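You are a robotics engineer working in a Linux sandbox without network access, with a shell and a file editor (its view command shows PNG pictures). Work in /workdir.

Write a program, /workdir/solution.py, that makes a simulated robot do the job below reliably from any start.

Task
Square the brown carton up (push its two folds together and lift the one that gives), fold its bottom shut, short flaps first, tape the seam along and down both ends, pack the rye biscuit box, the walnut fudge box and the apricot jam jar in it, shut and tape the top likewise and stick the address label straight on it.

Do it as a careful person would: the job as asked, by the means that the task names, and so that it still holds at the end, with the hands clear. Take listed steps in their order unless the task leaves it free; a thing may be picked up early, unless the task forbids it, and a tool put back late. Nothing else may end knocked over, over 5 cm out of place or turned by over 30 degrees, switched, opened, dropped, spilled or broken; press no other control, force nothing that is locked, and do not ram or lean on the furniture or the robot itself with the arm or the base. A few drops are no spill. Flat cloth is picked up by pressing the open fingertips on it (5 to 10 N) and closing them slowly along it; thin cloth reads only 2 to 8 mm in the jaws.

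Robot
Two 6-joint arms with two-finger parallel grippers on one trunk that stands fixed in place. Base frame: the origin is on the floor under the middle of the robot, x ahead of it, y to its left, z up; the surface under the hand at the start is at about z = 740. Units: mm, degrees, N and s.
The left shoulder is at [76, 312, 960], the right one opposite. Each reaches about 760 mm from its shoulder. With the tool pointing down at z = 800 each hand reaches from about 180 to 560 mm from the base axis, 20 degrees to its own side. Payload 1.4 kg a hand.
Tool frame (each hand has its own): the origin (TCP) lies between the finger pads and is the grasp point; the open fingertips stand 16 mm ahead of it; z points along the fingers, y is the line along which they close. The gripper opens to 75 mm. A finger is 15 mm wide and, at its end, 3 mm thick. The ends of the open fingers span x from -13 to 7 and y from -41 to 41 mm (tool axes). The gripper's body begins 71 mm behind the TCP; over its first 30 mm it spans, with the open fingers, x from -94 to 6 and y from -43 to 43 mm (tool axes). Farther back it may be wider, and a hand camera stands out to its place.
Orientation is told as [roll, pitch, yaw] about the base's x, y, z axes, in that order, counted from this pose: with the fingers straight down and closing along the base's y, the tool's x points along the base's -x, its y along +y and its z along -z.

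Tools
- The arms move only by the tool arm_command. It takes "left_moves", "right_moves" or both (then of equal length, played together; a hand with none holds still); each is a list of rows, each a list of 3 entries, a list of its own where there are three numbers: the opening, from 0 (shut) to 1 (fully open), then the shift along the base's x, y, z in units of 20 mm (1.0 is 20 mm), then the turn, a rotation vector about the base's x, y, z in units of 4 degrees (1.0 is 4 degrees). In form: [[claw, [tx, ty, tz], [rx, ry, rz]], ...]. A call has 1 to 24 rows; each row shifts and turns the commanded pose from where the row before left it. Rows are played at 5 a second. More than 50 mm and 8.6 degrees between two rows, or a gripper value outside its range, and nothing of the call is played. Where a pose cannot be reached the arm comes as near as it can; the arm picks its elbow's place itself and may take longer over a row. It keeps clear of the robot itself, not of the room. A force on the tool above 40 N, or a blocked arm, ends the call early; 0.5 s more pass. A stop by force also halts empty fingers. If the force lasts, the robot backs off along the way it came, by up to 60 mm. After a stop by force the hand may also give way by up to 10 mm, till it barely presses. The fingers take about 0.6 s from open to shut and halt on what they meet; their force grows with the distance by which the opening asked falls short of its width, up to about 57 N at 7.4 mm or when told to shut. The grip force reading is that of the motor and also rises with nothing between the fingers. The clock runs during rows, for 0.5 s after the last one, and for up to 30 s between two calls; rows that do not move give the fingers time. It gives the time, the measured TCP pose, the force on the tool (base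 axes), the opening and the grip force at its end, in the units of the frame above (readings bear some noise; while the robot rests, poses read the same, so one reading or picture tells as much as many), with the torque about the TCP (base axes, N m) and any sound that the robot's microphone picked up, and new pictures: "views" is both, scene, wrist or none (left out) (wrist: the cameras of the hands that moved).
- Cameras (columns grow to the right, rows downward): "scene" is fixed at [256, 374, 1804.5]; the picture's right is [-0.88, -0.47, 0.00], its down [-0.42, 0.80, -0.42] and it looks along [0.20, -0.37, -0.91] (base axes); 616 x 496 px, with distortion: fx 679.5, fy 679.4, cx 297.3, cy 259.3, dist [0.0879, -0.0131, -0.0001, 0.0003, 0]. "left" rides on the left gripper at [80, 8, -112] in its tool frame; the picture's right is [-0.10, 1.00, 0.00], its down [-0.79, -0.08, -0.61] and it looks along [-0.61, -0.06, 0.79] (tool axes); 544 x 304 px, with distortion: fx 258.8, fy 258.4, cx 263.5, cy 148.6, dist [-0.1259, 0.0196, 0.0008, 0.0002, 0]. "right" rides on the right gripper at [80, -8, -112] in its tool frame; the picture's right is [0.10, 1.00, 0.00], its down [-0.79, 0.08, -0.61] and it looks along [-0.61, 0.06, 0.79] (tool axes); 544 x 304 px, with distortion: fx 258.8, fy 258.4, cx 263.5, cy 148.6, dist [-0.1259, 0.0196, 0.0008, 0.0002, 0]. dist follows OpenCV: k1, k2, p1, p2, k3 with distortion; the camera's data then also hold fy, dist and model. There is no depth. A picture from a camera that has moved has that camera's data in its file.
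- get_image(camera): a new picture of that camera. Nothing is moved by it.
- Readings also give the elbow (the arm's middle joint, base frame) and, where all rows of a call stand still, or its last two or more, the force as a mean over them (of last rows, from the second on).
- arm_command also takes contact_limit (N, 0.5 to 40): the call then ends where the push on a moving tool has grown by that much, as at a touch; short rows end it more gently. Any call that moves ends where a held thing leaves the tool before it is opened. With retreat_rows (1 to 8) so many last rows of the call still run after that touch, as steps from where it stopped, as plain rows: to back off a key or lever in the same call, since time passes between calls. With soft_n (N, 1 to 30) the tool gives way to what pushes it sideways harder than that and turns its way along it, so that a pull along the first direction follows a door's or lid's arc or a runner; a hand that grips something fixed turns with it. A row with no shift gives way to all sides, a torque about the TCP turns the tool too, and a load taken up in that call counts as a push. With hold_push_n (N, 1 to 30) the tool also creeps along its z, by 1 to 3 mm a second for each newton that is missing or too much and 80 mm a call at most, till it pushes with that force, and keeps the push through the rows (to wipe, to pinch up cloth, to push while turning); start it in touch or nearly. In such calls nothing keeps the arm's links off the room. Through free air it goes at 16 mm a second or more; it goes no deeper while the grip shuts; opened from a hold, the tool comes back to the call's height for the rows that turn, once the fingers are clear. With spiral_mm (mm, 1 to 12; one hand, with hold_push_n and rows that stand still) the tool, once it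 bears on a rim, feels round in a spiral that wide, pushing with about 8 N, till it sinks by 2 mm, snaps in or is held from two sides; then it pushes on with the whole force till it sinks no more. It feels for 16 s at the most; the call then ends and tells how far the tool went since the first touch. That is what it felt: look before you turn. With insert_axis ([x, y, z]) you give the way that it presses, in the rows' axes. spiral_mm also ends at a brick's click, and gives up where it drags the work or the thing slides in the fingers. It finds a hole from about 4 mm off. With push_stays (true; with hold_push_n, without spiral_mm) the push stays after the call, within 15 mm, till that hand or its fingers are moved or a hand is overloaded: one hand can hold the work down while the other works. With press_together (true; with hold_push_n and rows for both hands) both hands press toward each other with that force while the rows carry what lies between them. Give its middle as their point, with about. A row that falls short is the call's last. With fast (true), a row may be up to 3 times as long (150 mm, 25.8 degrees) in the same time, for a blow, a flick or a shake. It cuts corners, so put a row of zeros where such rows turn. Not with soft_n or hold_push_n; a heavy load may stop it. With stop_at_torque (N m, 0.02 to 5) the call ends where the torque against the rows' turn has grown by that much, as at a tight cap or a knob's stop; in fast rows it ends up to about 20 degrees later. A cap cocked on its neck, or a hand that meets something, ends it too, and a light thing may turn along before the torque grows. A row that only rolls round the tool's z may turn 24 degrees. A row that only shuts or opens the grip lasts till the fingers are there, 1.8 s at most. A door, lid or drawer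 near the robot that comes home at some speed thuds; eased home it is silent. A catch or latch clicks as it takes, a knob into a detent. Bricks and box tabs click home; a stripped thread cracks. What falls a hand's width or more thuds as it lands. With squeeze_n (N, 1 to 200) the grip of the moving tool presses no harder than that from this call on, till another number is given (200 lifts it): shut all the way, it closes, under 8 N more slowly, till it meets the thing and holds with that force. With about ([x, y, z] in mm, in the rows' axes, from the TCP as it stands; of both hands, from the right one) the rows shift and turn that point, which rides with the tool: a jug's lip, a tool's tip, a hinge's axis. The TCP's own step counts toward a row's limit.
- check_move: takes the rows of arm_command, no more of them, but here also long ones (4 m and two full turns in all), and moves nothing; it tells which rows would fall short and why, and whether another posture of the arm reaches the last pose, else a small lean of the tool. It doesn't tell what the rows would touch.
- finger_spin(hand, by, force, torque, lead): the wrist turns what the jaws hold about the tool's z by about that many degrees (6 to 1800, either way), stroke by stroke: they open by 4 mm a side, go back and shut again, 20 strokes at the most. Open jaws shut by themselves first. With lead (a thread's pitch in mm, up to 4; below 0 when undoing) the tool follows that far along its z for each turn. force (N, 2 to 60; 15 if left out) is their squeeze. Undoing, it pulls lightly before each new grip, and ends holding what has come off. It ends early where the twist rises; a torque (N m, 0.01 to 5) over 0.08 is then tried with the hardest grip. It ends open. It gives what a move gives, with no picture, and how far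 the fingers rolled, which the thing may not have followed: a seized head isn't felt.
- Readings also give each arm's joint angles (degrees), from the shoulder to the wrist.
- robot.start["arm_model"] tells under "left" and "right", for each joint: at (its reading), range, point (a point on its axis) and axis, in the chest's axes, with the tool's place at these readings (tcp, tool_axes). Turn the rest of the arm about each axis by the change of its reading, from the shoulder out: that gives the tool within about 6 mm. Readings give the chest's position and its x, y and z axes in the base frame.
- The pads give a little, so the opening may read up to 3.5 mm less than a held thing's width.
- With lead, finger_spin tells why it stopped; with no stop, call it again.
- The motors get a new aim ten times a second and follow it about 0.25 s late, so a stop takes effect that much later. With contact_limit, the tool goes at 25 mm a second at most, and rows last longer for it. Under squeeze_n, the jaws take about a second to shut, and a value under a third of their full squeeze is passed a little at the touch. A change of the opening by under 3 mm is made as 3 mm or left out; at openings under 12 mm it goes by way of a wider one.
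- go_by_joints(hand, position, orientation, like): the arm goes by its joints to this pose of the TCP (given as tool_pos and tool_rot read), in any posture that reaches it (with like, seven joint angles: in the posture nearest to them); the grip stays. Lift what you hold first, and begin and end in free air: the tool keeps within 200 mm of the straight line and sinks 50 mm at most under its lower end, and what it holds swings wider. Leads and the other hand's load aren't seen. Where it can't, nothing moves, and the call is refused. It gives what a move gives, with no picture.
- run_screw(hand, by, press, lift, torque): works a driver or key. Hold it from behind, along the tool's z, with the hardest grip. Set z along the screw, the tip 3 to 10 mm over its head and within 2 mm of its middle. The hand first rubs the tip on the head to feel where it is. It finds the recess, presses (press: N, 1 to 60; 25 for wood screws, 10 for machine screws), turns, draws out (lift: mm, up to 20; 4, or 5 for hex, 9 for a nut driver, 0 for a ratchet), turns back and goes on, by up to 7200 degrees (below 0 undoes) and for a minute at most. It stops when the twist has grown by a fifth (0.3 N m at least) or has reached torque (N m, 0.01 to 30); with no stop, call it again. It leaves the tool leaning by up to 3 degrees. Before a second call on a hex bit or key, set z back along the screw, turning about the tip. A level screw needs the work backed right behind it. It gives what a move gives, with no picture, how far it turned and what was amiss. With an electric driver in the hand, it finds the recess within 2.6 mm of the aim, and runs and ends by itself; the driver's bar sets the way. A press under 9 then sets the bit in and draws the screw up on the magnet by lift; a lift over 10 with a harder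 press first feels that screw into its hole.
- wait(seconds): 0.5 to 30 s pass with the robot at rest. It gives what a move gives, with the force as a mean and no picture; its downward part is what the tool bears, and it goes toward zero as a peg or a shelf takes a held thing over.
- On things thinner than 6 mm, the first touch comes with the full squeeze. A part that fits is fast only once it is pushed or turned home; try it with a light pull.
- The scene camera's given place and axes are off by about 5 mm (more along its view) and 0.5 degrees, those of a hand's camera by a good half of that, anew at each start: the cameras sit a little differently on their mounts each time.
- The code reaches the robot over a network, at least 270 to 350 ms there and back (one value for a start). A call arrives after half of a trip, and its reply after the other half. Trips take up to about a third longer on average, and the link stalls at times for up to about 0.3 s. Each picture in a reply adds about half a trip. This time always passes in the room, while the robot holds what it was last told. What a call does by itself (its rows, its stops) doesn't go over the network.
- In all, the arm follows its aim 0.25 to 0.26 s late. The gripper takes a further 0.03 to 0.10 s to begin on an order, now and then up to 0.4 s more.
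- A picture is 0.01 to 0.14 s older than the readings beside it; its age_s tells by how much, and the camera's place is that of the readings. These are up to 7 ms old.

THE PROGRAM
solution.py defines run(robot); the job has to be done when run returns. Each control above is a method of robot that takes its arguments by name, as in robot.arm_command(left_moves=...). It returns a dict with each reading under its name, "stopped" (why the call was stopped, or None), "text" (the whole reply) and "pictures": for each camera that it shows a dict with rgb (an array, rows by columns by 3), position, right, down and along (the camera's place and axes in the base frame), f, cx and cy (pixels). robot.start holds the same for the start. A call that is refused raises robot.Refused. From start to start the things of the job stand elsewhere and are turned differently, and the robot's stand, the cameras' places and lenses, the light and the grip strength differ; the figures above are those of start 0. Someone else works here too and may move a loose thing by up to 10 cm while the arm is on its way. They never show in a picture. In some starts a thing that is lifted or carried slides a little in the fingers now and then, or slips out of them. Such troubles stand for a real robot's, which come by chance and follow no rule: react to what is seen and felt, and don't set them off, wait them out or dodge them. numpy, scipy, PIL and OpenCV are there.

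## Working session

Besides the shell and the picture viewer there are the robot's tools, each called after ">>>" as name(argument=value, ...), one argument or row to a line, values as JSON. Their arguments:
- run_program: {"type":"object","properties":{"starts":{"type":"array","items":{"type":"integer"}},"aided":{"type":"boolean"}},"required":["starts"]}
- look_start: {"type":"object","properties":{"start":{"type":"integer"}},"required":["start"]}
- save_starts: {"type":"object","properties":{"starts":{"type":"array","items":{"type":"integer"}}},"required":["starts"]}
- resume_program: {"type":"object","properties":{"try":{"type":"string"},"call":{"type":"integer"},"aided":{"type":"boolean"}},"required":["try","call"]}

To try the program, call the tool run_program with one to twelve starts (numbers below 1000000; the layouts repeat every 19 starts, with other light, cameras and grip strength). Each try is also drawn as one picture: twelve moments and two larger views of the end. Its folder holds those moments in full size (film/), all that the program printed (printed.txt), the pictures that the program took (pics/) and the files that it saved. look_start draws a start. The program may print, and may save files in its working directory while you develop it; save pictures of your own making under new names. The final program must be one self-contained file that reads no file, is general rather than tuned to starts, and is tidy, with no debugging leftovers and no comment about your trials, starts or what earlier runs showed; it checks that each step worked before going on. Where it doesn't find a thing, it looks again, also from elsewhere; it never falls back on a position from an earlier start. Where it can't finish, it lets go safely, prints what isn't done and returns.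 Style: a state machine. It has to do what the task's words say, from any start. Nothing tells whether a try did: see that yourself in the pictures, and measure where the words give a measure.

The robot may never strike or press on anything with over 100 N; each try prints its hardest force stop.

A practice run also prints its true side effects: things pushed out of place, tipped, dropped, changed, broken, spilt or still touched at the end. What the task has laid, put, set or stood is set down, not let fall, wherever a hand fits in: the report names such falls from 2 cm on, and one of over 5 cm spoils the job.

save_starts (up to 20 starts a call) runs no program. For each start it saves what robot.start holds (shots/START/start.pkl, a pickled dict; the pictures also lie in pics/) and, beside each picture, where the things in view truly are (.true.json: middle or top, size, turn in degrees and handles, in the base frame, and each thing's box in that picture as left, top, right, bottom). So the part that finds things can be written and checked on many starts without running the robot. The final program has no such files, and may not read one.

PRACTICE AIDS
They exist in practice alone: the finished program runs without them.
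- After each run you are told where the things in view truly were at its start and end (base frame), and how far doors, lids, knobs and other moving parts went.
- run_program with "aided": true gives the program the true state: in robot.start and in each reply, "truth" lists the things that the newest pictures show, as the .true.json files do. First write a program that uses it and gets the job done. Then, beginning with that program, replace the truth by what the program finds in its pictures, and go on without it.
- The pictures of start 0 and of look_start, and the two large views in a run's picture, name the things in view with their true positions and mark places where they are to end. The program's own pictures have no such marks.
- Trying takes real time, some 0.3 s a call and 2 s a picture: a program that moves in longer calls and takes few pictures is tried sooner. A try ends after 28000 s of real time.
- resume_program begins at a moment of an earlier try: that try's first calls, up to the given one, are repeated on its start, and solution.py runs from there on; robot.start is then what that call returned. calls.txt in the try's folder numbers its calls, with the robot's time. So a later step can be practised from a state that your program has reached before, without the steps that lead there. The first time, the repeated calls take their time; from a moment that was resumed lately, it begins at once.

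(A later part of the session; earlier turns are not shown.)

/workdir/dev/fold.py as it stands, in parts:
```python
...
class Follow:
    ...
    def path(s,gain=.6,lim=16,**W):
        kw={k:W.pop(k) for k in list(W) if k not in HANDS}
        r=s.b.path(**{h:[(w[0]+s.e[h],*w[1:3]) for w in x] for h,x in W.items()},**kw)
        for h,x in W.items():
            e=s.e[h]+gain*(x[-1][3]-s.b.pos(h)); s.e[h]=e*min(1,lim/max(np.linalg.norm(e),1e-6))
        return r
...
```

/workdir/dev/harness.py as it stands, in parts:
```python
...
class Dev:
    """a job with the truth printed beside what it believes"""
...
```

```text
start 91: the program ran to its end; ended at 527 s after 174 calls; force stops 0; side effects: none; picture: runs/136_start91/film.png
truly, at the start (base frame, mm): rye biscuit box middle [504.0, 308.0, 760.0], turned -102.0 degrees; brown carton inside top [446.0, 91.0, 818.0], turned -120.0 degrees; walnut fudge box middle [378.0, 300.0, 758.0], turned 173.0 degrees; apricot jam jar middle [596.0, 356.0, 765.0], turned -113.0 degrees; address label middle [534.0, -203.0, 815.0], turned -93.0 degrees; brown carton back bottom flap middle [334.0, -17.0, 751.0], turned to 0.0 degrees (shut 90.0, open 0.0); brown carton right bottom flap middle [325.0, -41.0, 744.0], turned to -0.0 degrees (shut 90.0, open 0.0); brown carton back wall middle [413.0, -62.0, 751.0], turned to 178.0 degrees (shut 90.0, open 0.0); brown carton front bottom flap middle [408.0, 113.0, 742.0], turned to 0.0 degrees (shut 90.0, open 0.0); brown carton back top flap middle [492.0, -108.0, 751.0], turned to 0.0 degrees (shut 90.0, open 0.0); brown carton left bottom flap middle [424.0, 133.0, 748.0], turned to 0.0 degrees (shut 90.0, open 0.0); brown carton left wall middle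 [500.0, 89.0, 748.0], turned to 2.0 degrees (shut 90.0, open 0.0); brown carton front top flap middle [567.0, 22.0, 742.0], turned to 0.0 degrees (shut 90.0, open 0.0); label feeder middle [564.0, -204.0, 777.0], turned -93.0 degrees; brown carton left top flap middle [576.0, 46.0, 748.0], turned to 0.0 degrees (shut 90.0, open 0.0)
truly, at the end (base frame, mm): brown carton middle [445.0, 117.0, 894.0], turned -29.0 degrees; rye biscuit box middle [506.0, 313.0, 760.0], turned -104.0 degrees; walnut fudge box middle [378.0, 300.0, 758.0], turned 173.0 degrees; apricot jam jar middle [596.0, 356.0, 765.0], turned -113.0 degrees; address label middle [573.0, -204.0, 815.0], turned -87.0 degrees; brown carton front top flap middle [401.0, 36.0, 893.0], turned to 1.4 degrees (shut 90.0, open 0.0); brown carton right top flap middle [502.0, -14.0, 818.0], turned to -1.1 degrees (shut 90.0, open 0.0); brown carton left top flap middle [323.0, 83.0, 818.0], turned to 1.0 degrees (shut 90.0, open 0.0); brown carton right wall middle [543.0, 63.0, 818.0], turned to 82.3 degrees (shut 90.0, open 0.0); brown carton front bottom flap middle [489.0, 197.0, 894.0], turned to 0.1 degrees (shut 90.0, open 0.0); brown carton left wall middle [364.0, 161.0, 818.0], turned to 82.3 degrees (shut 90.0, open 0.0); brown carton back top flap middle [419.0, 27.0, 742.0], turned to 0.9 degrees (shut 90.0, open 0.0); brown carton right bottom flap middle [586.0, 140.0, 818.0], turned to -1.2 degrees (shut 90.0, open 0.0); brown carton left bottom flap middle [406.0, 237.0, 818.0], turned to -0.4 degrees (shut 90.0, open 0.0); label feeder middle [565.0, -204.0, 777.0], turned -93.0 degrees; parcel leaflet middle [799.0, 64.0, 873.0], turned -72.0 degrees
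truly, parts that move: brown carton back bottom flap turns from 90 (shut) to 0 (open) degrees: 0 at the start, -24.4 to 49.7 on the way, 20.6 at the end; brown carton right bottom flap turns from 90 (shut) to 0 (open) degrees: -0 at the start, -1.7 to -0 on the way, -1.2 at the end; brown carton back wall turns from 90 (shut) to 0 (open) degrees: 178 at the start, 45 to 178 on the way, 97.7 at the end; brown carton front bottom flap turns from 90 (shut) to 0 (open) degrees: 0 at the start, -4.9 to 0.9 on the way, 0.1 at the end; brown carton back top flap turns from 90 (shut) to 0 (open) degrees: 0 at the start, 0 to 8.3 on the way, 0.9 at the end; brown carton left bottom flap turns from 90 (shut) to 0 (open) degrees: 0 at the start, -0.7 to 0 on the way, -0.4 at the end; brown carton left wall turns from 90 (shut) to 0 (open) degrees: 2 at the start, 2 to 135 on the way, 82.3 at the end; brown carton front top flap turns from 90 (shut) to 0 (open) degrees: 0 at the start, 0 to 1.4 on the way, 1.4 at the end
 survey fl(-1,8) fe(6,11) gu(8,11) ry(-7,8) wa(-6,5) ap(-9,10)
37 make_room; 49 make_room; 49 square;  [78] look flat ca NO true(470,58,-120) err(8,23,1) s62/201 l0/185 r0/112 l17/139 r0/136 s24/180
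78 overbend; 89 stand_up;    [97] ['stopped in row 6 (right hand): the held thing left the tool; the commanded pose is now the']
103 place_carton;  [109] look bottom NO true(490,178,151,-8,0,-1,21,0) err(-49,-163,-1,10,0,1,-17,0) s4/211 r4/176 l19/259 r6/192 l2/245 s0/205
place_carton: the carton is not to be seen
  TROUBLE 109  ## box(39,166,1,-8,0,-1,21,0)
110 recover; 116 find_carton;  [125] look flat ca NO true(445,117,-29) err(-4,-102,-1) s10/235 l15/121 r0/87 l15/120 r3/88 s6/265
 [125] look lying c NO true(445,117,-29,-,-) err(-4,-102,179,-,-) s10/206 l1/149 r1/131 l9/143 r2/139 s8/210
 [125] look lying c 0.51 true(445,117,-29,-,-) err(26,-7,182,-,-) s22/122 l19/149 r15/149 l19/145 r1/146 s22/138
 [125] look bottom NO true(-,-,-,-,-,-,-,-) err(-,-,-,-,-,-,-,-) s4/256 l21/304 r3/164 l19/262 r0/188 s6/210
125 stand_up; stand_up: the right arm cannot reach its place
  TROUBLE 128 
129 recover; 132 find_carton;  [140] look flat ca NO true(445,117,-29) err(18,-2,2) s50/212 l0/116 r15/162 l1/105 r17/174 s29/221
 [140] look lying c NO true(445,117,-29,-,-) err(18,-2,182,-,-) s53/212 l0/127 r15/245 l0/134 r24/261 s29/213
 [140] look bottom NO true(-,-,-,-,-,-,-,-) err(-,-,-,-,-,-,-,-) s5/247 l23/285 r3/158 l18/297 r0/187 s6/211
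140 stand_up; stand_up: the right arm cannot reach its place
  TROUBLE 143 
144 recover; 147 find_carton;  [155] look flat ca NO true(445,117,-29) err(17,-1,2) s49/212 l0/117 r15/158 l1/98 r21/176 s27/224
 [155] look lying c NO true(445,117,-29,-,-) err(17,-1,182,-,-) s50/212 l0/128 r12/245 l0/135 r24/260 s29/214
 [155] look bottom NO true(-,-,-,-,-,-,-,-) err(-,-,-,-,-,-,-,-) s4/256 l26/295 r5/165 l20/271 r0/196 s7/209
155 stand_up; stand_up: the right arm cannot reach its place
  TROUBLE 158 
159 recover; 162 find_carton;  [170] look flat ca NO true(445,117,-29) err(17,-1,2) s49/212 l0/115 r10/158 l1/96 r17/176 s27/224
 [170] look bottom NO true(-,-,-,-,-,-,-,-) err(-,-,-,-,-,-,-,-) s6/234 l14/300 r0/164 l17/302 r0/155 s7/289
170 stand_up; stand_up: the right arm cannot reach its place
  TROUBLE 173 
todo ['square the carton up', 'fold and tape the bottom', 'pack the rye biscuit box', 'pack the walnut fudge box', 'pack the apricot jam jar', 'fold and tape the top', 'put the tape gun back', 'stick the label on'] 464s cpu 118

start 92: the program ran to its end; ended at 1253 s after 530 calls; force stops 0; side effects: none; picture: runs/136_start92/film.png
truly, at the start (base frame, mm): rye biscuit box middle [380.0, 315.0, 760.0], turned -87.0 degrees; brown carton inside top [318.0, 81.0, 818.0], turned -112.0 degrees; walnut fudge box middle [277.0, 370.0, 758.0], turned 43.0 degrees; apricot jam jar middle [477.0, 349.0, 765.0], turned -60.0 degrees; address label middle [448.0, -188.0, 815.0], turned -97.0 degrees; brown carton back wall middle [306.0, -76.0, 751.0], turned to 178.0 degrees (shut 90.0, open 0.0); brown carton back bottom flap middle [221.0, -42.0, 751.0], turned to 0.0 degrees (shut 90.0, open 0.0); brown carton back top flap middle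 [391.0, -110.0, 751.0], turned to 0.0 degrees (shut 90.0, open 0.0); brown carton front bottom flap middle [277.0, 97.0, 742.0], turned to 0.0 degrees (shut 90.0, open 0.0); brown carton left bottom flap middle [290.0, 119.0, 748.0], turned to 0.0 degrees (shut 90.0, open 0.0); brown carton left wall middle [371.0, 87.0, 748.0], turned to 2.0 degrees (shut 90.0, open 0.0); brown carton front top flap middle [446.0, 29.0, 742.0], turned to 0.0 degrees (shut 90.0, open 0.0); brown carton left top flap middle [452.0, 54.0, 748.0], turned to 0.0 degrees (shut 90.0, open 0.0); label feeder middle [478.0, -192.0, 777.0], turned -97.0 degrees
truly, at the end (base frame, mm): brown carton middle [401.0, -32.0, 795.0], turned 143.0 degrees; address label middle [422.0, 1.0, 850.0], turned -127.0 degrees; red tape gun middle [454.0, -401.0, 769.0], turned 11.0 degrees; label feeder middle [478.0, -192.0, 777.0], turned -97.0 degrees
truly, parts that move: brown carton back wall turns from 90 (shut) to 0 (open) degrees: 178 at the start, 45 to 178 on the way, 91.1 at the end; brown carton back bottom flap turns from 90 (shut) to 0 (open) degrees: 0 at the start, -27.6 to 90.8 on the way, 90 at the end; brown carton back top flap turns from 90 (shut) to 0 (open) degrees: 0 at the start, -10.7 to 90.7 on the way, 90 at the end; brown carton front bottom flap turns from 90 (shut) to 0 (open) degrees: 0 at the start, -8.6 to 90.3 on the way, 90 at the end; brown carton left bottom flap turns from 90 (shut) to 0 (open) degrees: 0 at the start, -1.3 to 108.7 on the way, 89.7 at the end; brown carton left wall turns from 90 (shut) to 0 (open) degrees: 2 at the start, 2 to 135 on the way, 88.9 at the end; brown carton front top flap turns from 90 (shut) to 0 (open) degrees: 0 at the start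, -9.2 to 90.3 on the way, 90 at the end; brown carton left top flap turns from 90 (shut) to 0 (open) degrees: 0 at the start, -3.3 to 101.1 on the way, 89.7 at the end
 survey fl(-5,4) fe(-2,6) gu(-1,7) ry(-7,3) wa(-8,2) ap(-9,3)
39 make_room; 51 make_room; 51 square; 77 make_room; 77 square;  [97] look flat ca NO true(344,42,-105) err(0,3,-1) s84/207 l7/115 r0/118 l12/118 r0/116 s82/205
97 overbend; 108 stand_up;    [116] ['stopped in row 6 (right hand): the held thing left the tool; the commanded pose is now the']
121 place_carton; 137 place_carton; 142 turn_gun; 156 spread; 164 fold_short; 191 fold_long; 211 hold_flaps; 216 fetch_gun; 228 tape;   taped True
253 put_gun_down; 260 check_seam; 265 turn_over; 283 place_carton; 298 place_carton; 303 spread; 311 pick_goods; 322 pack; 328 pick_goods; 338 pack; 345 pick_goods; 355 pack; 361 pick_goods; 361 fold_short; 388 fold_long; 408 hold_flaps; 413 fetch_gun; 425 tape;   taped True
450 put_gun_down; 457 check_seam; 462 return_gun; 476 return_gun; 479 take_label; 489 lay_label; 506 press_label; 522 stop; 530 done; todo [] 887s cpu 58

start 93: the program ran to its end; ended at 1281 s after 535 calls; force stops 0; side effects: none; picture: runs/136_start93/film.png
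truly, at the start (base frame, mm): rye biscuit box middle [431.0, 424.0, 760.0], turned -55.0 degrees; brown carton inside top [365.0, 142.0, 818.0], turned -121.0 degrees; walnut fudge box middle [281.0, 378.0, 758.0], turned 2.0 degrees; apricot jam jar middle [532.0, 348.0, 765.0], turned -98.0 degrees; address label middle [481.0, -161.0, 815.0], turned -89.0 degrees; red tape gun middle [418.0, -348.0, 769.0], turned -13.0 degrees; brown carton left bottom flap middle [343.0, 184.0, 748.0], turned to 0.0 degrees (shut 90.0, open 0.0); label feeder middle [512.0, -160.0, 777.0], turned -89.0 degrees; brown carton front bottom flap middle [327.0, 165.0, 742.0], turned to 0.0 degrees (shut 90.0, open 0.0); brown carton right top flap middle [390.0, -77.0, 744.0], turned to -0.0 degrees (shut 90.0, open 0.0); brown carton left wall middle [418.0, 139.0, 748.0], turned to 2.0 degrees (shut 90.0, open 0.0); brown carton back top flap middle [407.0, -58.0, 751.0], turned to 0.0 degrees (shut 90.0, open 0.0); brown carton right wall middle [315.0, -33.0, 744.0], turned to 2.0 degrees (shut 90.0, open 0.0); brown carton back wall middle [328.0, -11.0, 751.0], turned to 178.0 degrees (shut 90.0, open 0.0); brown carton left top flap middle [493.0, 95.0, 748.0], turned to 0.0 degrees (shut 90.0, open 0.0); brown carton back bottom flap middle [250.0, 36.0, 751.0], turned to 0.0 degrees (shut 90.0, open 0.0)
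truly, at the end (base frame, mm): brown carton middle [397.0, -21.0, 795.0], turned 143.0 degrees; address label middle [423.0, 5.0, 850.0], turned -127.0 degrees; red tape gun middle [422.0, -349.0, 769.0], turned -13.0 degrees; brown carton right wall middle [361.0, 101.0, 795.0], turned to 89.7 degrees (shut 90.0, open 0.0)
truly, parts that move: brown carton left bottom flap turns from 90 (shut) to 0 (open) degrees: 0 at the start, -1.7 to 121.7 on the way, 89.7 at the end; brown carton front bottom flap turns from 90 (shut) to 0 (open) degrees: 0 at the start, -9.2 to 90.4 on the way, 90 at the end; brown carton right top flap turns from 90 (shut) to 0 (open) degrees: -0 at the start, -1.3 to 119.3 on the way, 89.8 at the end; brown carton left wall turns from 90 (shut) to 0 (open) degrees: 2 at the start, 2 to 135 on the way, 89.7 at the end; brown carton back top flap turns from 90 (shut) to 0 (open) degrees: 0 at the start, -9.9 to 90.9 on the way, 90.1 at the end; brown carton right wall turns from 90 (shut) to 0 (open) degrees: 2 at the start, 2 to 135 on the way, 89.7 at the end; brown carton back wall turns from 90 (shut) to 0 (open) degrees: 178 at the start, 45 to 178 on the way, 90.3 at the end; brown carton left top flap turns from 90 (shut) to 0 (open) degrees: 0 at the start, -2 to 99 on the way, 89.8 at the end
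 survey fl(-11,1) fe(-9,3) gu(-8,2) ry(-13,0) wa(-13,0) ap(-14,0)
37 make_room; 49 make_room; 61 make_room; 61 square;  [91] look flat ca NO true(381,126,-104) err(-10,0,1) s59/215 l0/115 r11/122 l25/116 r13/125 s49/206
91 overbend; 103 stand_up;    [111] ['stopped in row 10 (right hand): the held thing left the tool; the commanded pose is now th']
116 place_carton; 131 place_carton; 136 turn_gun; 150 spread; 158 fold_short; 185 fold_long; 205 hold_flaps; 210 fetch_gun; 222 tape;   taped True
247 put_gun_down; 254 check_seam; 259 turn_over; 277 place_carton; 292 place_carton; 297 spread; 305 pick_goods; 316 pack;  [319] look top NO true(444,38,150,0,0,1,-10,-10) err(-9,5,0,0,-1,0,2,2) s26/84 s23/84
pack: the top is not where it was
  TROUBLE 319  ## box(-10,0,0,0,0,1,-10,-10)
320 recover; 323 pack; 329 pick_goods;  [332] look walnut  NO true(281,378,2) err(-13,1,0) l9/43 s12/33 s12/33 l8/43 l9/43 s12/33
342 pack; 348 pick_goods; 358 pack; 364 pick_goods; 364 fold_short; 391 fold_long; 411 hold_flaps; 416 fetch_gun; 428 tape;   taped True
453 put_gun_down; 460 check_seam; 466 return_gun; 480 return_gun; 483 take_label; 493 lay_label; 511 press_label; 527 stop; 535 done; todo [] 932s cpu 68

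start 94: the program ran to its end; ended at 509 s after 182 calls; force stops 0; side effects: none; picture: runs/136_start94/film.png
truly, at the start (base frame, mm): brown carton middle [353.0, 165.0, 742.0], turned -87.0 degrees; rye biscuit box middle [407.0, 386.0, 760.0], turned -98.0 degrees; brown carton inside top [306.0, 162.0, 818.0], turned -87.0 degrees; walnut fudge box middle [280.0, 408.0, 758.0], turned -69.0 degrees; apricot jam jar middle [518.0, 412.0, 765.0], turned -79.0 degrees; address label middle [448.0, -140.0, 815.0], turned -92.0 degrees; brown carton back bottom flap middle [270.0, 10.0, 751.0], turned to 0.0 degrees (shut 90.0, open 0.0); brown carton back wall middle [361.0, 15.0, 751.0], turned to 178.0 degrees (shut 90.0, open 0.0); brown carton front bottom flap middle [262.0, 159.0, 742.0], turned to 0.0 degrees (shut 90.0, open 0.0); brown carton left bottom flap middle [264.0, 185.0, 748.0], turned to 0.0 degrees (shut 90.0, open 0.0); brown carton back top flap middle [453.0, 20.0, 751.0], turned to 0.0 degrees (shut 90.0, open 0.0); brown carton left wall middle [352.0, 190.0, 748.0], turned to 2.0 degrees (shut 90.0, open 0.0); label feeder middle [478.0, -141.0, 777.0], turned -92.0 degrees; brown carton front top flap middle [444.0, 170.0, 742.0], turned to 0.0 degrees (shut 90.0, open 0.0); brown carton left top flap middle [439.0, 195.0, 748.0], turned to 0.0 degrees (shut 90.0, open 0.0); parcel leaflet middle [672.0, 76.0, 873.0], turned -95.0 degrees
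truly, at the end (base frame, mm): rye biscuit box middle [407.0, 386.0, 760.0], turned -98.0 degrees; brown carton inside top [250.0, 64.0, 818.0], turned -69.0 degrees; walnut fudge box middle [280.0, 408.0, 758.0], turned -69.0 degrees; apricot jam jar middle [518.0, 412.0, 765.0], turned -79.0 degrees; address label middle [468.0, -184.0, 815.0], turned -76.0 degrees; red tape gun middle [476.0, -348.0, 769.0], turned -17.0 degrees; brown carton left top flap middle [367.0, 136.0, 748.0], turned to 0.1 degrees (shut 90.0, open 0.0); label feeder middle [497.0, -176.0, 777.0], turned -76.0 degrees
truly, parts that move: brown carton back bottom flap turns from 90 (shut) to 0 (open) degrees: 0 at the start, 0 to 0.4 on the way, 0.3 at the end; brown carton back wall turns from 90 (shut) to 0 (open) degrees: 178 at the start, 177.9 to 178 on the way, 178 at the end; brown carton front bottom flap turns from 90 (shut) to 0 (open) degrees: 0 at the start, 0 to 0.2 on the way, 0.2 at the end; brown carton left bottom flap turns from 90 (shut) to 0 (open) degrees: 0 at the start, 0 to 0 on the way, 0 at the end; brown carton back top flap turns from 90 (shut) to 0 (open) degrees: 0 at the start, 0 to 0.3 on the way, 0.2 at the end; brown carton left wall turns from 90 (shut) to 0 (open) degrees: 2 at the start, 2 to 2.1 on the way, 2 at the end; brown carton front top flap turns from 90 (shut) to 0 (open) degrees: 0 at the start, 0 to 0.1 on the way, 0.1 at the end; brown carton left top flap turns from 90 (shut) to 0 (open) degrees: 0 at the start, 0 to 0.1 on the way, 0.1 at the end
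 survey fl(-3,1) fe(-4,0) gu(-7,2) ry(-2,0) wa(-1,0) ap(-3,-2)
38 make_room; 38 square; 64 make_room; 76 make_room; 88 make_room; 100 make_room; 112 make_room; 124 make_room; 124 square; 141 make_room; 141 square; square: there is no room beside the folds
  TROUBLE 141 
142 recover; 148 find_carton;  [157] look lying c NO true(294,81,-69,-,-) err(1,-4,0,-,-) s46/168 l0/64 r2/146 l38/61 r1/139 s0/181
157 make_room; 157 square; square: there is no room beside the folds
  TROUBLE 157 
158 recover; 158 find_carton;  [165] look lying c NO true(294,81,-69,-,-) err(0,1,0,-,-) s32/165 l17/63 r0/149 l38/61 r2/137 s0/181
165 make_room; 165 square; square: there is no room beside the folds
  TROUBLE 165 
166 recover; 166 find_carton;  [173] look lying c NO true(294,81,-69,-,-) err(0,1,0,-,-) s32/165 l17/62 r0/147 l38/61 r0/139 s0/168
173 make_room; 173 square; square: there is no room beside the folds
  TROUBLE 173 
174 recover; 174 find_carton;  [181] look lying c NO true(294,81,-69,-,-) err(0,1,0,-,-) s35/165 l18/63 r0/148 l38/61 r0/141 s0/168
181 make_room; 181 square; square: there is no room beside the folds
  TROUBLE 181 
todo ['square the carton up', 'fold and tape the bottom', 'pack the rye biscuit box', 'pack the walnut fudge box', 'pack the apricot jam jar', 'fold and tape the top', 'put the tape gun back', 'stick the label on'] 480s cpu 130

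start 95: the program ran to its end; ended at 787 s after 295 calls; force stops 0; side effects: none; picture: runs/136_start95/film.png
truly, at the start (base frame, mm): brown carton middle [464.0, -26.0, 742.0], turned -94.0 degrees; rye biscuit box middle [474.0, 175.0, 760.0], turned -97.0 degrees; brown carton inside top [417.0, -23.0, 818.0], turned -94.0 degrees; walnut fudge box middle [352.0, 171.0, 758.0], turned -72.0 degrees; apricot jam jar middle [603.0, 167.0, 765.0], turned -63.0 degrees; address label middle [590.0, -358.0, 815.0], turned -83.0 degrees; brown carton back bottom flap middle [364.0, -169.0, 751.0], turned to 0.0 degrees (shut 90.0, open 0.0); brown carton back wall middle [455.0, -175.0, 751.0], turned to 178.0 degrees (shut 90.0, open 0.0); brown carton front bottom flap middle [373.0, -20.0, 742.0], turned to 0.0 degrees (shut 90.0, open 0.0); brown carton left bottom flap middle [379.0, 5.0, 748.0], turned to 0.0 degrees (shut 90.0, open 0.0); brown carton back top flap middle [546.0, -181.0, 751.0], turned to 0.0 degrees (shut 90.0, open 0.0); brown carton left wall middle [466.0, 0.0, 748.0], turned to 2.0 degrees (shut 90.0, open 0.0); brown carton front top flap middle [555.0, -31.0, 742.0], turned to 0.0 degrees (shut 90.0, open 0.0); brown carton left top flap middle [553.0, -6.0, 748.0], turned to 0.0 degrees (shut 90.0, open 0.0); label feeder middle [621.0, -355.0, 777.0], turned -83.0 degrees; red tape gun middle [463.0, -523.0, 769.0], turned 8.0 degrees
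truly, at the end (base frame, mm): brown carton middle [378.0, -34.0, 844.0], turned 61.0 degrees; rye biscuit box middle [475.0, 264.0, 760.0], turned -98.0 degrees; brown carton inside top [374.0, 56.0, 842.0], turned 61.0 degrees; walnut fudge box middle [352.0, 171.0, 758.0], turned -72.0 degrees; apricot jam jar middle [603.0, 167.0, 765.0], turned -63.0 degrees; address label middle [590.0, -358.0, 815.0], turned -83.0 degrees; red tape gun middle [458.0, -547.0, 769.0], turned 37.0 degrees; label feeder middle [621.0, -355.0, 777.0], turned -83.0 degrees
truly, parts that move: brown carton back bottom flap turns from 90 (shut) to 0 (open) degrees: 0 at the start, -35.8 to 90.9 on the way, 90.1 at the end; brown carton back wall turns from 90 (shut) to 0 (open) degrees: 178 at the start, 45 to 178 on the way, 91 at the end; brown carton front bottom flap turns from 90 (shut) to 0 (open) degrees: 0 at the start, -10.4 to 90.4 on the way, 90.1 at the end; brown carton left bottom flap turns from 90 (shut) to 0 (open) degrees: 0 at the start, 0 to 126.1 on the way, 89.8 at the end; brown carton back top flap turns from 90 (shut) to 0 (open) degrees: 0 at the start, -1.7 to 2.5 on the way, 1 at the end; brown carton left wall turns from 90 (shut) to 0 (open) degrees: 2 at the start, 2 to 135 on the way, 89 at the end; brown carton front top flap turns from 90 (shut) to 0 (open) degrees: 0 at the start, 0 to 5.8 on the way, 1.3 at the end; brown carton left top flap turns from 90 (shut) to 0 (open) degrees: 0 at the start, 0 to 5.3 on the way, 1.3 at the end
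 survey fl(11,2) fe(13,3) gu(14,3) ry(10,2) wa(10,0) ap(8,2)
38 make_room; 51 square;  [78] look flat ca NO true(466,-27,-93) err(9,2,0) s116/215 l5/111 r15/140 l16/111 r14/139 s97/214
78 overbend; 90 stand_up;    [98] ['stopped in row 6 (right hand): the held thing left the tool; the commanded pose is now the']
103 place_carton; 108 turn_gun; 122 spread; 130 fold_short; 157 fold_long; 177 hold_flaps; 182 fetch_gun; 194 tape;   taped True
219 put_gun_down; 226 check_seam; 231 turn_over; 249 place_carton;  [254] look top NO true(445,-70,61,1,1,1,1,1) err(21,90,89,-2,-1,-1,-1,-1) s61/199 r8/200 l29/197 r37/176 l23/216 s47/198
place_carton: the carton is not to be seen
  TROUBLE 254  ## box(-27,-88,-89,1,1,-,1,1)
255 recover; 261 find_carton;  [270] look bottom NO true(312,4,241,-1,-,90,90,90) err(127,-49,-91,0,-,0,0,0) s32/224 l11/254 r1/192 l35/229 r5/218 s9/220
 [270] look top NO true(-,-,-,-,-,-,-,-) err(-,-,-,-,-,-,-,-) s58/213 l25/277 r37/205 l65/239 r43/242 s61/229
find_carton: the carton is not to be seen
  TROUBLE 270 
271 recover; 271 find_carton;  [278] look bottom NO true(312,4,241,-1,-,90,90,90) err(127,-49,-91,0,-,0,0,0) s34/224 l9/252 r7/190 l37/232 r5/215 s9/221
 [278] look top NO true(-,-,-,-,-,-,-,-) err(-,-,-,-,-,-,-,-) s58/213 l20/276 r33/203 l61/239 r39/233 s48/245
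find_carton: the carton is not to be seen
  TROUBLE 278 
279 recover; 279 find_carton;  [286] look bottom NO true(312,4,241,-1,-,90,90,90) err(127,-49,-91,0,-,0,0,0) s32/224 l10/254 r1/191 l40/232 r5/217 s8/221
 [286] look top NO true(-,-,-,-,-,-,-,-) err(-,-,-,-,-,-,-,-) s63/213 l27/278 r33/202 l67/251 r45/230 s40/227
find_carton: the carton is not to be seen
  TROUBLE 286 
287 recover; 287 find_carton;  [294] look bottom NO true(312,4,241,-1,-,90,90,90) err(127,-49,-91,0,-,0,0,0) s34/224 l10/253 r1/192 l33/229 r5/215 s8/220
 [294] look top NO true(-,-,-,-,-,-,-,-) err(-,-,-,-,-,-,-,-) s58/213 l30/277 r41/204 l64/245 r44/235 s63/231
find_carton: the carton is not to be seen
  TROUBLE 294 
todo ['pack the rye biscuit box', 'pack the walnut fudge box', 'pack the apricot jam jar', 'fold and tape the top', 'put the tape gun back', 'stick the label on'] 594s cpu 97

start 96: the program ran to its end; ended at 1388 s after 594 calls; force stops 0; side effects: none; picture: runs/136_start96/film.png
truly, at the start (base frame, mm): rye biscuit box middle [361.0, 370.0, 760.0], turned 61.0 degrees; brown carton inside top [299.0, 126.0, 818.0], turned -119.0 degrees; walnut fudge box middle [221.0, 379.0, 758.0], turned -113.0 degrees; apricot jam jar middle [464.0, 309.0, 765.0], turned -80.0 degrees; address label middle [389.0, -215.0, 815.0], turned -92.0 degrees; red tape gun middle [320.0, -387.0, 769.0], turned -2.0 degrees; brown carton left bottom flap middle [276.0, 167.0, 748.0], turned to 0.0 degrees (shut 90.0, open 0.0); brown carton front bottom flap middle [261.0, 147.0, 742.0], turned to 0.0 degrees (shut 90.0, open 0.0); label feeder middle [419.0, -216.0, 777.0], turned -92.0 degrees; brown carton left wall middle [353.0, 125.0, 748.0], turned to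 2.0 degrees (shut 90.0, open 0.0); brown carton left top flap middle [429.0, 82.0, 748.0], turned to 0.0 degrees (shut 90.0, open 0.0); brown carton front top flap middle [420.0, 59.0, 742.0], turned to 0.0 degrees (shut 90.0, open 0.0); brown carton right top flap middle [332.0, -93.0, 744.0], turned to -0.0 degrees (shut 90.0, open 0.0); brown carton back bottom flap middle [188.0, 16.0, 751.0], turned to 0.0 degrees (shut 90.0, open 0.0); brown carton back top flap middle [347.0, -72.0, 751.0], turned to 0.0 degrees (shut 90.0, open 0.0); brown carton back wall middle [267.0, -28.0, 751.0], turned to 178.0 degrees (shut 90.0, open 0.0)
truly, at the end (base frame, mm): brown carton middle [361.0, -43.0, 795.0], turned 136.0 degrees; address label middle [383.0, -16.0, 850.0], turned -133.0 degrees; red tape gun middle [319.0, -390.0, 769.0], turned -1.0 degrees; label feeder middle [419.0, -216.0, 777.0], turned -92.0 degrees
truly, parts that move: brown carton left bottom flap turns from 90 (shut) to 0 (open) degrees: 0 at the start, 0 to 130.4 on the way, 89.7 at the end; brown carton front bottom flap turns from 90 (shut) to 0 (open) degrees: 0 at the start, -8.6 to 90.3 on the way, 90 at the end; brown carton left wall turns from 90 (shut) to 0 (open) degrees: 2 at the start, 2 to 135 on the way, 87.6 at the end; brown carton left top flap turns from 90 (shut) to 0 (open) degrees: 0 at the start, -2.4 to 90.1 on the way, 89.8 at the end; brown carton front top flap turns from 90 (shut) to 0 (open) degrees: 0 at the start, -8.5 to 90.3 on the way, 90.1 at the end; brown carton right top flap turns from 90 (shut) to 0 (open) degrees: -0 at the start, -1.3 to 128.7 on the way, 89.8 at the end; brown carton back bottom flap turns from 90 (shut) to 0 (open) degrees: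 0 at the start, -41.1 to 90.4 on the way, 90 at the end; brown carton back top flap turns from 90 (shut) to 0 (open) degrees: 0 at the start, -10.8 to 90.4 on the way, 90.1 at the end
 survey fl(3,-2) fe(-1,-5) gu(-4,-3) ry(6,-3) wa(7,-1) ap(5,-4)
37 make_room; 75 make_room; 75 square; 101 make_room; 113 make_room; 113 square; 128 make_room; 140 make_room; 152 make_room; 152 square;  [175] look flat ca NO true(339,186,-87) err(7,3,1) s65/219 l0/108 r0/96 l5/107 r0/97 s42/193
175 overbend; 187 stand_up;    [195] ['stopped in row 13 (right hand): the held thing left the tool; the commanded pose is now th']
200 place_carton; 205 turn_gun; 219 spread; 227 fold_short; 254 fold_long; 274 hold_flaps; 279 fetch_gun; 290 tape;   taped True
315 put_gun_down; 322 check_seam; 328 turn_over; 346 place_carton; 361 place_carton; 366 spread; 374 pick_goods; 385 pack; 392 pick_goods; 402 pack; 409 pick_goods; 419 pack; 425 pick_goods; 425 fold_short; 452 fold_long; 472 hold_flaps; 477 fetch_gun; 488 tape;   taped True
513 put_gun_down; 520 check_seam; 526 return_gun; 540 return_gun; 543 take_label; 553 lay_label; 570 press_label;    [574] ['left hand out of reach, approached as far as the arm can: row 7 (row 7: the arm would meet']
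586 stop; 594 done; todo [] 957s cpu 76

start 98: the program ran to its end; ended at 1178 s after 488 calls; force stops 0; side effects: none; picture: runs/136_start98/film.png
truly, at the start (base frame, mm): brown carton middle [370.0, 34.0, 742.0], turned -107.0 degrees; rye biscuit box middle [405.0, 309.0, 760.0], turned -98.0 degrees; brown carton inside top [325.0, 48.0, 818.0], turned -107.0 degrees; walnut fudge box middle [267.0, 320.0, 758.0], turned -115.0 degrees; apricot jam jar middle [531.0, 243.0, 765.0], turned -63.0 degrees; address label middle [465.0, -250.0, 815.0], turned -79.0 degrees; red tape gun middle [379.0, -414.0, 769.0], turned 8.0 degrees; brown carton left bottom flap middle [294.0, 84.0, 748.0], turned to 0.0 degrees (shut 90.0, open 0.0); brown carton left wall middle [378.0, 58.0, 748.0], turned to 2.0 degrees (shut 90.0, open 0.0); brown carton front bottom flap middle [283.0, 61.0, 742.0], turned to 0.0 degrees (shut 90.0, open 0.0); label feeder middle [495.0, -244.0, 777.0], turned -79.0 degrees; brown carton left top flap middle [461.0, 31.0, 748.0], turned to 0.0 degrees (shut 90.0, open 0.0); brown carton right top flap middle [401.0, -160.0, 744.0], turned to -0.0 degrees (shut 90.0, open 0.0); brown carton right wall middle [317.0, -133.0, 744.0], turned to 2.0 degrees (shut 90.0, open 0.0); brown carton front top flap middle [457.0, 6.0, 742.0], turned to 0.0 degrees (shut 90.0, open 0.0); brown carton back top flap middle [412.0, -137.0, 751.0], turned to 0.0 degrees (shut 90.0, open 0.0)
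truly, at the end (base frame, mm): brown carton middle [389.0, -47.0, 795.0], turned 150.0 degrees; address label middle [412.0, -17.0, 850.0], turned -120.0 degrees; red tape gun middle [375.0, -417.0, 769.0], turned 10.0 degrees; label feeder middle [495.0, -244.0, 777.0], turned -79.0 degrees
truly, parts that move: brown carton left bottom flap turns from 90 (shut) to 0 (open) degrees: 0 at the start, -1.5 to 113.4 on the way, 89.7 at the end; brown carton left wall turns from 90 (shut) to 0 (open) degrees: 2 at the start, 2 to 135 on the way, 90.4 at the end; brown carton front bottom flap turns from 90 (shut) to 0 (open) degrees: 0 at the start, -9.6 to 90.4 on the way, 90 at the end; brown carton left top flap turns from 90 (shut) to 0 (open) degrees: 0 at the start, -2.5 to 104.1 on the way, 89.7 at the end; brown carton right top flap turns from 90 (shut) to 0 (open) degrees: -0 at the start, -1.3 to 104 on the way, 89.8 at the end; brown carton right wall turns from 90 (shut) to 0 (open) degrees: 2 at the start, 2 to 135 on the way, 90.4 at the end; brown carton front top flap turns from 90 (shut) to 0 (open) degrees: 0 at the start, -11.8 to 90.4 on the way, 90.1 at the end; brown carton back top flap turns from 90 (shut) to 0 (open) degrees: 0 at the start, -10.9 to 91.1 on the way, 90 at the end
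 survey fl(6,-7) fe(0,-10) gu(-5,-7) ry(12,-10) wa(14,-6) ap(8,-12)
37 make_room; 37 square;  [68] look flat ca NO true(368,32,-108) err(9,-5,-1) s78/234 l0/132 r3/114 l19/118 r11/118 s57/222
68 overbend; 80 stand_up;    [88] ['stopped in row 6 (right hand): the held thing left the tool; the commanded pose is now the']
   [89] ['stopped in row 5 (right hand): the held thing left the tool; the commanded pose is now the']
94 place_carton; 110 place_carton; 115 turn_gun; 129 spread; 136 fold_short; 163 fold_long; 183 hold_flaps; 188 fetch_gun; 199 tape;   taped True
224 put_gun_down; 231 check_seam; 237 turn_over; 255 place_carton; 260 spread; 268 pick_goods; 279 pack; 285 pick_goods; 295 pack; 302 pick_goods; 312 pack; 318 pick_goods; 318 fold_short;    [334] ['left hand out of reach, approached as far as the arm can: row 16 (row 16: the arm would me']
   [336] ['left hand out of reach, approached as far as the arm can: row 1 (row 1: the arm would meet']
   [341] ['left hand out of reach, approached as far as the arm can: row 3 (row 3: the arm would meet']
345 fold_long; 365 hold_flaps; 370 fetch_gun; 381 tape;   taped True
406 put_gun_down; 413 check_seam; 419 return_gun; 433 return_gun; 436 take_label; 446 lay_label; 464 press_label; 480 stop; 488 done; todo [] 828s cpu 56
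```

```bash
cd /workdir/runs; grep -v "^ *\[.*look" 136_start86/printed.txt | head -8 | cut -c1-600; grep "look bottom" 136_start86/log.txt | head -5 | cut -c1-120; grep -E "^(39[6-9]|4[01][0-9]|42[0-3]) " 136_start86/log.txt | cut -c1-150
```

```text
 survey fl(9,5) gu(8,6) ry(7,3) wa(9,3) ap(4,3) fe(9,5)
37 make_room; 37 square; 62 make_room; 62 square; 79 make_room; 79 square; 95 make_room; 95 square; 112 make_room; 112 square; 127 make_room; 127 square; 144 make_room; 169 make_room; 169 square; 185 make_room; 185 square; 202 make_room; 202 square; 219 make_room; 219 square; 234 make_room; 260 make_room; 260 square; 275 make_room; 275 square; square: the carton stayed flat
  TROUBLE 291 
292 recover; 298 find_carton;  [307] look lying c NO true(443,86,-76,-,-) err(8,4,0,-,-) s34/161 l11/151 r32/203 l30/105 r3/181 s0/164
307 make_room; 307 square;  [328] look flat ca NO true(446,87,-75) err(5,4,-1) s80/182 l0/104 r0/107 l11/105 r0/107 s27/180
328 overbend; 340 stand_up; 352 place_carton; 368 place_carton; 373 turn_gun; 387 spread; 395 fold_short; 422 fold_long;  [425] look bottom NO true(379,50,184,-29,2,1,-36,-14) err(65,-46,-35,28,94,94,29,4) s7/145 l1/98 l1/97 s6/155 s14/154 l2/85
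fold_long: the carton is not to be seen
  TROUBLE 425  ## box(79,6,35,-29,2,1,-36,-14)
 [358] look bottom 0.38 true(443,5,153,1,0,0,8,1) err(11,7,0,1,-3,2,3,-1) s82/168 r80/153 l50/237 r81/161 l36/230 s66/23
 [373] look bottom 0.35 true(436,5,149,1,0,0,3,1) err(10,-3,0,1,4,6,-2,5) s119/234 r54/140 l44/235 r86/155 l55/260 s40/1
 [400] look bottom 0.41 true(436,-1,149,0,0,0,-9,-11) err(8,5,0,0,-2,1,1,0) s144/269 r58/155 l63/263 r86/156 l61/243 s10
 [425] look bottom NO true(379,50,184,-29,2,1,-36,-14) err(65,-46,-35,28,94,94,29,4) s7/145 l1/98 l1/97 s6/155 s14/154 l
 [441] look bottom NO true(350,19,188,-33,-1,1,-21,0) err(93,-15,-39,33,1,-1,16,-5) s10/282 l4/257 r4/132 l16/208 r4/169
396 fold_shor t837 |r (-51,-146,92) e(-3,0,-1) F(5,-1,-1) g75 
398 fold_shor t841 |l (123,124,89) e(-3,0,-3) F(2,-4,0) g75 
401 fold_shor t855 |l (143,4,50) e(-2,1,-3) F(-1,1,0) g0 
402 fold_shor t859 |r (-93,-9,71) e(-2,-1,1) F(1,-1,1) g75 
406 fold_shor t863 |l (122,4,51) e(-2,1,-4) F(3,-2,0) g0 |r (-71,-7,67) e(-3,-1,-2) F(-3,3,1) g75 
407 fold_shor t865 |l (105,3,49) e(1,2,-11) F(6,0,1) g0 |r (-55,-8,70) e(-15,2,1) F(-2,-2,-1) g75 
408 fold_shor t867 |l (76,2,59) e(-1,0,-7) F(3,-1,0) g0 |r (-57,-7,69) e(-11,2,0) F(-4,2,0) g75 
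409 fold_shor t869 |l (52,1,50) e(-11,-1,7) F(5,-1,5) g0 |r (-63,-6,70) e(-6,2,0) F(-2,2,0) g75 
410 fold_shor t871 |l (36,-7,20) e(-31,-5,26) F(3,1,15) g0 |r (-74,-8,69) e(-2,-1,-1) F(-3,2,1) g75 
411 fold_shor t876 |l (109,-1,19) e(-26,-4,43) F(2,0,13) g0 
412 fold_shor t878 |r (-97,-7,79) e(-3,1,0) F(4,-4,-2) g75 
413 fold_shor t880 |l (103,-1,17) e(-30,-6,55) F(5,1,14) g0 |r (-88,-8,74) e(-1,-1,-2) F(-3,3,1) g38 
414 fold_shor t882 |l (99,-1,21) e(-24,-5,47) F(5,1,12) g0 |r (-60,-8,75) e(-11,3,2) F(-3,-1,1) g38 
415 fold_shor t883 |l (100,-1,19) e(-24,-4,46) F(4,1,13) g0 |r (-53,-3,70) e(-16,9,6) F(-4,1,4) g38 
416 fold_shor t885 |l (99,1,21) e(-27,-3,52) F(4,0,12) g0 |r (-50,0,54) e(-21,19,10) F(-5,4,8) g38 
417 fold_shor t888 |l (99,-4,22) e(-24,-2,42) F(1,3,10) g0 |r (-40,-30,19) e(-9,8,11) F(0,-2,13) g37 
418 fold_shor t891 |l (83,13,40) e(1,2,-7) F(4,0,1) g0 |r (-41,-29,18) e(-9,5,9) F(-1,-2,10) g37 
419 fold_shor t894 |l (51,4,23) e(-31,-1,30) F(2,1,12) g0 
420 fold_shor t896 |r (-10,-33,16) e(-9,3,-1) F(-5,6,1) g75 
421 fold_shor t898 |r (-10,-31,14) e(-23,12,10) F(-8,1,11) g74 
422 fold_shor t901 |l (74,12,41) e(4,3,-13) F(3,0,0) g0 
423 fold_long t903 |l (136,83,76) e(-5,-3,-1) F(-2,-2,1) g45 
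```

```bash
cd /workdir/runs; grep fold_shor 136_start89/log.txt | head -22 | cut -c1-150; cd ..; cat > solution.py <<'E'
import sys; sys.path.insert(0,'/workdir/dev')
from harness import *
def run(robot): Dev(robot,spy=('fold_short',),loud=True).run(until=('fold_long',),most=12,troubles=2)
E
```

```text
135 fold_shor t346 |r (-45,-139,105) e(-2,0,0) F(3,-1,-2) g75 
137 fold_shor t351 |l (132,123,82) e(2,0,-6) F(0,1,0) g75 
140 fold_shor t358 |l (147,2,47) e(3,-1,-6) F(-2,-1,0) g0 
141 fold_shor t362 |r (-92,-9,70) e(0,-2,1) F(4,-3,-2) g75 
145 fold_shor t366 |l (124,4,52) e(3,0,-7) F(1,-1,-1) g0 |r (-70,-7,68) e(0,-1,-1) F(-4,4,1) g75 
146 fold_shor t367 |l (106,3,50) e(7,1,-12) F(6,1,0) g0 |r (-59,-6,69) e(-17,3,0) F(-2,-3,-1) g75 
147 fold_shor t369 |l (82,4,52) e(11,1,-16) F(8,0,-2) g0 |r (-64,-6,70) e(-17,3,1) F(-7,3,0) g75 
148 fold_shor t371 |l (62,2,40) e(8,0,-8) F(6,0,2) g0 |r (-68,-7,68) e(-15,1,-1) F(-6,3,-1) g75 
149 fold_shor t373 |l (46,-4,8) e(-7,-2,4) F(0,1,3) g0 |r (-72,-7,70) e(-6,-1,-1) F(-5,3,2) g75 
150 fold_shor t378 |l (137,-2,-30) e(2,1,-6) F(0,0,2) g0 
151 fold_shor t379 |r (-96,-9,80) e(-1,-2,1) F(4,-3,-2) g75 
152 fold_shor t381 |l (125,-4,-24) e(1,-1,-4) F(2,1,0) g0 |r (-89,-8,74) e(-2,-2,-1) F(-3,3,2) g38 
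153 fold_shor t383 |l (122,-3,-24) e(7,1,-15) F(5,0,-2) g0 |r (-67,-5,78) e(-18,5,6) F(-5,-1,2) g38 
154 fold_shor t384 |l (122,-3,-24) e(7,1,-14) F(1,0,-1) g0 |r (-54,-3,67) e(-19,8,6) F(-5,2,5) g38 
155 fold_shor t386 |l (123,-4,-24) e(5,0,-11) F(1,0,0) g0 |r (-37,-9,50) e(-11,10,7) F(-4,2,5) g38 
156 fold_shor t388 |l (118,3,-9) e(3,0,-7) F(0,0,-3) g0 |r (-35,-27,14) e(-3,8,7) F(-1,3,6) g38 
157 fold_shor t391 |l (84,10,43) e(2,-1,-4) F(4,0,-2) g0 |r (-35,-27,14) e(-3,7,5) F(-1,3,4) g38 
158 fold_shor t394 |l (69,4,2) e(-12,-3,11) F(-1,1,5) g0 
159 fold_shor t396 |r (-8,-36,22) e(-3,2,2) F(-3,4,2) g75 
160 fold_shor t398 |r (1,-36,7) e(-6,6,4) F(-4,3,3) g75 
161 fold_shor t400 |l (71,11,46) e(2,0,-6) F(0,0,-2) g0 
330 fold_shor t801 |r (-44,-139,102) e(0,0,-2) F(0,1,0) g74 
```

>>> resume_program(
  try="136_start86",
  call=395,
  aided=true,
)

```text
start 86: the program ran to its end; ended at 913 s after 48 calls; force stops 0; side effects: parcel left bottom is still touched; parcel back bottom is still touched; parcel right bottom is still touched; parcel front bottom is still touched; picture: runs/137_start86/film.png
truly, at the start (base frame, mm): brown carton middle [456.0, 53.0, 742.0], turned -81.0 degrees; rye biscuit box middle [533.0, 267.0, 760.0], turned 78.0 degrees; brown carton inside top [410.0, 46.0, 818.0], turned -81.0 degrees; walnut fudge box middle [399.0, 279.0, 758.0], turned 48.0 degrees; apricot jam jar middle [632.0, 267.0, 765.0], turned -95.0 degrees; address label middle [586.0, -248.0, 815.0], turned -77.0 degrees; brown carton front bottom flap middle [366.0, 39.0, 742.0], turned to 0.0 degrees (shut 90.0, open 0.0); brown carton back bottom flap middle [389.0, -109.0, 751.0], turned to 0.0 degrees (shut 90.0, open 0.0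); brown carton left bottom flap middle [366.0, 65.0, 748.0], turned to 0.0 degrees (shut 90.0, open 0.0); brown carton left wall middle [452.0, 78.0, 748.0], turned to 2.0 degrees (shut 90.0, open 0.0); brown carton back wall middle [479.0, -95.0, 751.0], turned to 178.0 degrees (shut 90.0, open 0.0); brown carton left top flap middle [539.0, 92.0, 748.0], turned to 0.0 degrees (shut 90.0, open 0.0); brown carton front top flap middle [546.0, 68.0, 742.0], turned to 0.0 degrees (shut 90.0, open 0.0); brown carton back top flap middle [570.0, -81.0, 751.0], turned to 0.0 degrees (shut 90.0, open 0.0); label feeder middle [616.0, -241.0, 777.0], turned -77.0 degrees
truly, at the end (base frame, mm): brown carton middle [354.0, -27.0, 869.0], turned 3.0 degrees; rye biscuit box middle [529.0, 296.0, 760.0], turned 77.0 degrees; brown carton inside top [351.0, 44.0, 924.0], turned 3.0 degrees; walnut fudge box middle [401.0, 310.0, 758.0], turned 22.0 degrees; apricot jam jar middle [632.0, 267.0, 765.0], turned -95.0 degrees; address label middle [586.0, -248.0, 815.0], turned -77.0 degrees; brown carton front bottom flap middle [355.0, -43.0, 959.0], turned to -9.3 degrees (shut 90.0, open 0.0); brown carton left bottom flap middle [316.0, 4.0, 961.0], turned to 5.5 degrees (shut 90.0, open 0.0); brown carton back bottom flap middle [475.0, 66.0, 968.0], turned to -15.2 degrees (shut 90.0, open 0.0); brown carton left wall middle [313.0, 15.0, 874.0], turned to 33.4 degrees (shut 90.0, open 0.0); brown carton right bottom flap middle [515.0, 16.0, 959.0], turned to 4.1 degrees (shut 90.0, open 0.0); brown carton right wall middle [515.0, 22.0, 872.0], turned to 33.4 degrees (shut 90.0, open 0.0); brown carton back wall middle [475.0, 65.0, 877.0], turned to 146.6 degrees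 (shut 90.0, open 0.0); brown carton front top flap middle [353.0, -20.0, 778.0], turned to -3.4 degrees (shut 90.0, open 0.0); brown carton left top flap middle [312.0, 25.0, 787.0], turned to -1.4 degrees (shut 90.0, open 0.0); brown carton right top flap middle [514.0, 31.0, 785.0], turned to -0.0 degrees (shut 90.0, open 0.0)
truly, parts that move: brown carton front bottom flap turns from 90 (shut) to 0 (open) degrees: 0 at the start, -17.8 to 0.8 on the way, -9.3 at the end; brown carton back bottom flap turns from 90 (shut) to 0 (open) degrees: 0 at the start, -34.3 to 28.1 on the way, -15.2 at the end; brown carton left bottom flap turns from 90 (shut) to 0 (open) degrees: 0 at the start, -7 to 15.5 on the way, 5.5 at the end; brown carton left wall turns from 90 (shut) to 0 (open) degrees: 2 at the start, 2 to 135 on the way, 33.4 at the end; brown carton back wall turns from 90 (shut) to 0 (open) degrees: 178 at the start, 45 to 178 on the way, 146.6 at the end; brown carton left top flap turns from 90 (shut) to 0 (open) degrees: 0 at the start, -6.3 to 0.9 on the way, -1.4 at the end; brown carton front top flap turns from 90 (shut) to 0 (open) degrees: 0 at the start, -3.4 to 13.5 on the way, -3.4 at the end; brown carton back top flap turns from 90 (shut) to 0 (open) degrees: 0 at the start, -8.1 to 1.1 on the way, -0.6 at the end
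 [402] look bottom 0.41 true(436,-1,149,0,0,0,-9,-11) err(8,5,0,0,-2,1,1,1) s144/269 r57/156 l53/265 r77/152 l53/263 s90/292
443 fold_long; todo ['fold and tape the bottom', 'pack the rye biscuit box', 'pack the walnut fudge box', 'pack the apricot jam jar', 'fold and tape the top', 'put the tape gun back', 'stick the label on'] 62s cpu 10
```

```bash
cd /workdir/runs; grep fold_shor 137_start86/log.txt | head -16 | cut -c1-170
```

```text
396 fold_shor t838 |r (-51,-145,92) e(-3,0,-2) F(3,-1,-1) g75  ## box(8,-8,0,0,0,0,-9,-11)
399 fold_shor t842 |l (123,125,89) e(-3,1,-3) F(0,0,0) g75  ## box(8,-8,0,0,0,0,-9,-11)
403 fold_shor t857 |l (143,4,50) e(-2,1,-3) F(-1,1,-1) g0  ## box(4,-8,0,0,0,0,-9,-11)
405 fold_shor t862 |r (-94,-8,70) e(-2,0,1) F(2,-2,1) g75  ## box(4,-8,0,0,0,0,-9,-11)
410 fold_shor t866 |l (122,4,51) e(-2,2,-5) F(3,-1,-1) g0 |r (-70,-7,66) e(-2,-1,-3) F(-3,3,1) g75  ## box(4,-8,0,0,0,0,-9,-11)
412 fold_shor t868 |l (104,2,51) e(0,1,-10) F(5,1,3) g0 |r (-56,-7,70) e(-16,3,0) F(-5,1,0) g75  ## box(8,-9,0,-2,12,10,-9,-11)
414 fold_shor t871 |l (77,3,59) e(-1,1,-7) F(4,0,-1) g0 |r (-56,-8,69) e(-10,1,-1) F(0,-2,-2) g75  ## box(7,-46,23,-28,2,3,-9,-11)
416 fold_shor t873 |l (53,2,50) e(-11,0,8) F(5,0,5) g0 |r (-63,-6,70) e(-6,1,0) F(-1,1,1) g75  ## box(-3,-45,24,-38,4,4,-14,-11)
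418 fold_shor t876 |l (36,-7,20) e(-31,-4,27) F(3,0,14) g0 |r (-74,-6,70) e(-2,0,-1) F(-3,3,2) g75  ## box(-13,-48,24,-42,16,2,-22,-10)
420 fold_shor t882 |l (109,-6,19) e(-26,-3,43) F(3,0,12) g0  ## box(26,-20,42,-20,-7,2,-19,-10)
422 fold_shor t884 |r (-96,-6,80) e(-2,1,0) F(4,-4,-2) g75  ## box(26,-20,42,-20,-7,2,-19,-10)
424 fold_shor t886 |l (103,-7,17) e(-29,-5,55) F(6,-1,16) g0 |r (-89,-8,73) e(-2,0,-2) F(-3,2,1) g38  ## box(22,-21,42,-22,-7,-1,-19,-10)
426 fold_shor t889 |l (100,-7,21) e(-23,-4,47) F(5,0,12) g0 |r (-59,-8,75) e(-9,4,1) F(-3,2,1) g38  ## box(20,-20,42,-24,-7,6,-19,-10)
428 fold_shor t891 |l (99,-7,19) e(-24,-4,47) F(4,1,13) g0 |r (-52,-4,70) e(-14,9,7) F(-4,1,4) g38  ## box(22,-19,43,-26,-7,9,-19,-10)
430 fold_shor t893 |l (99,-5,20) e(-27,-3,51) F(2,0,12) g0 |r (-49,-1,54) e(-19,19,10) F(-1,-2,3) g38  ## box(24,-18,43,-28,-7,8,-20,-13)
432 fold_shor t896 |l (99,-3,22) e(-24,-7,42) F(2,-1,8) g0 |r (-39,-28,19) e(-7,10,11) F(0,-4,12) g38  ## box(32,-20,43,-35,-4,1,-21,-11)
```

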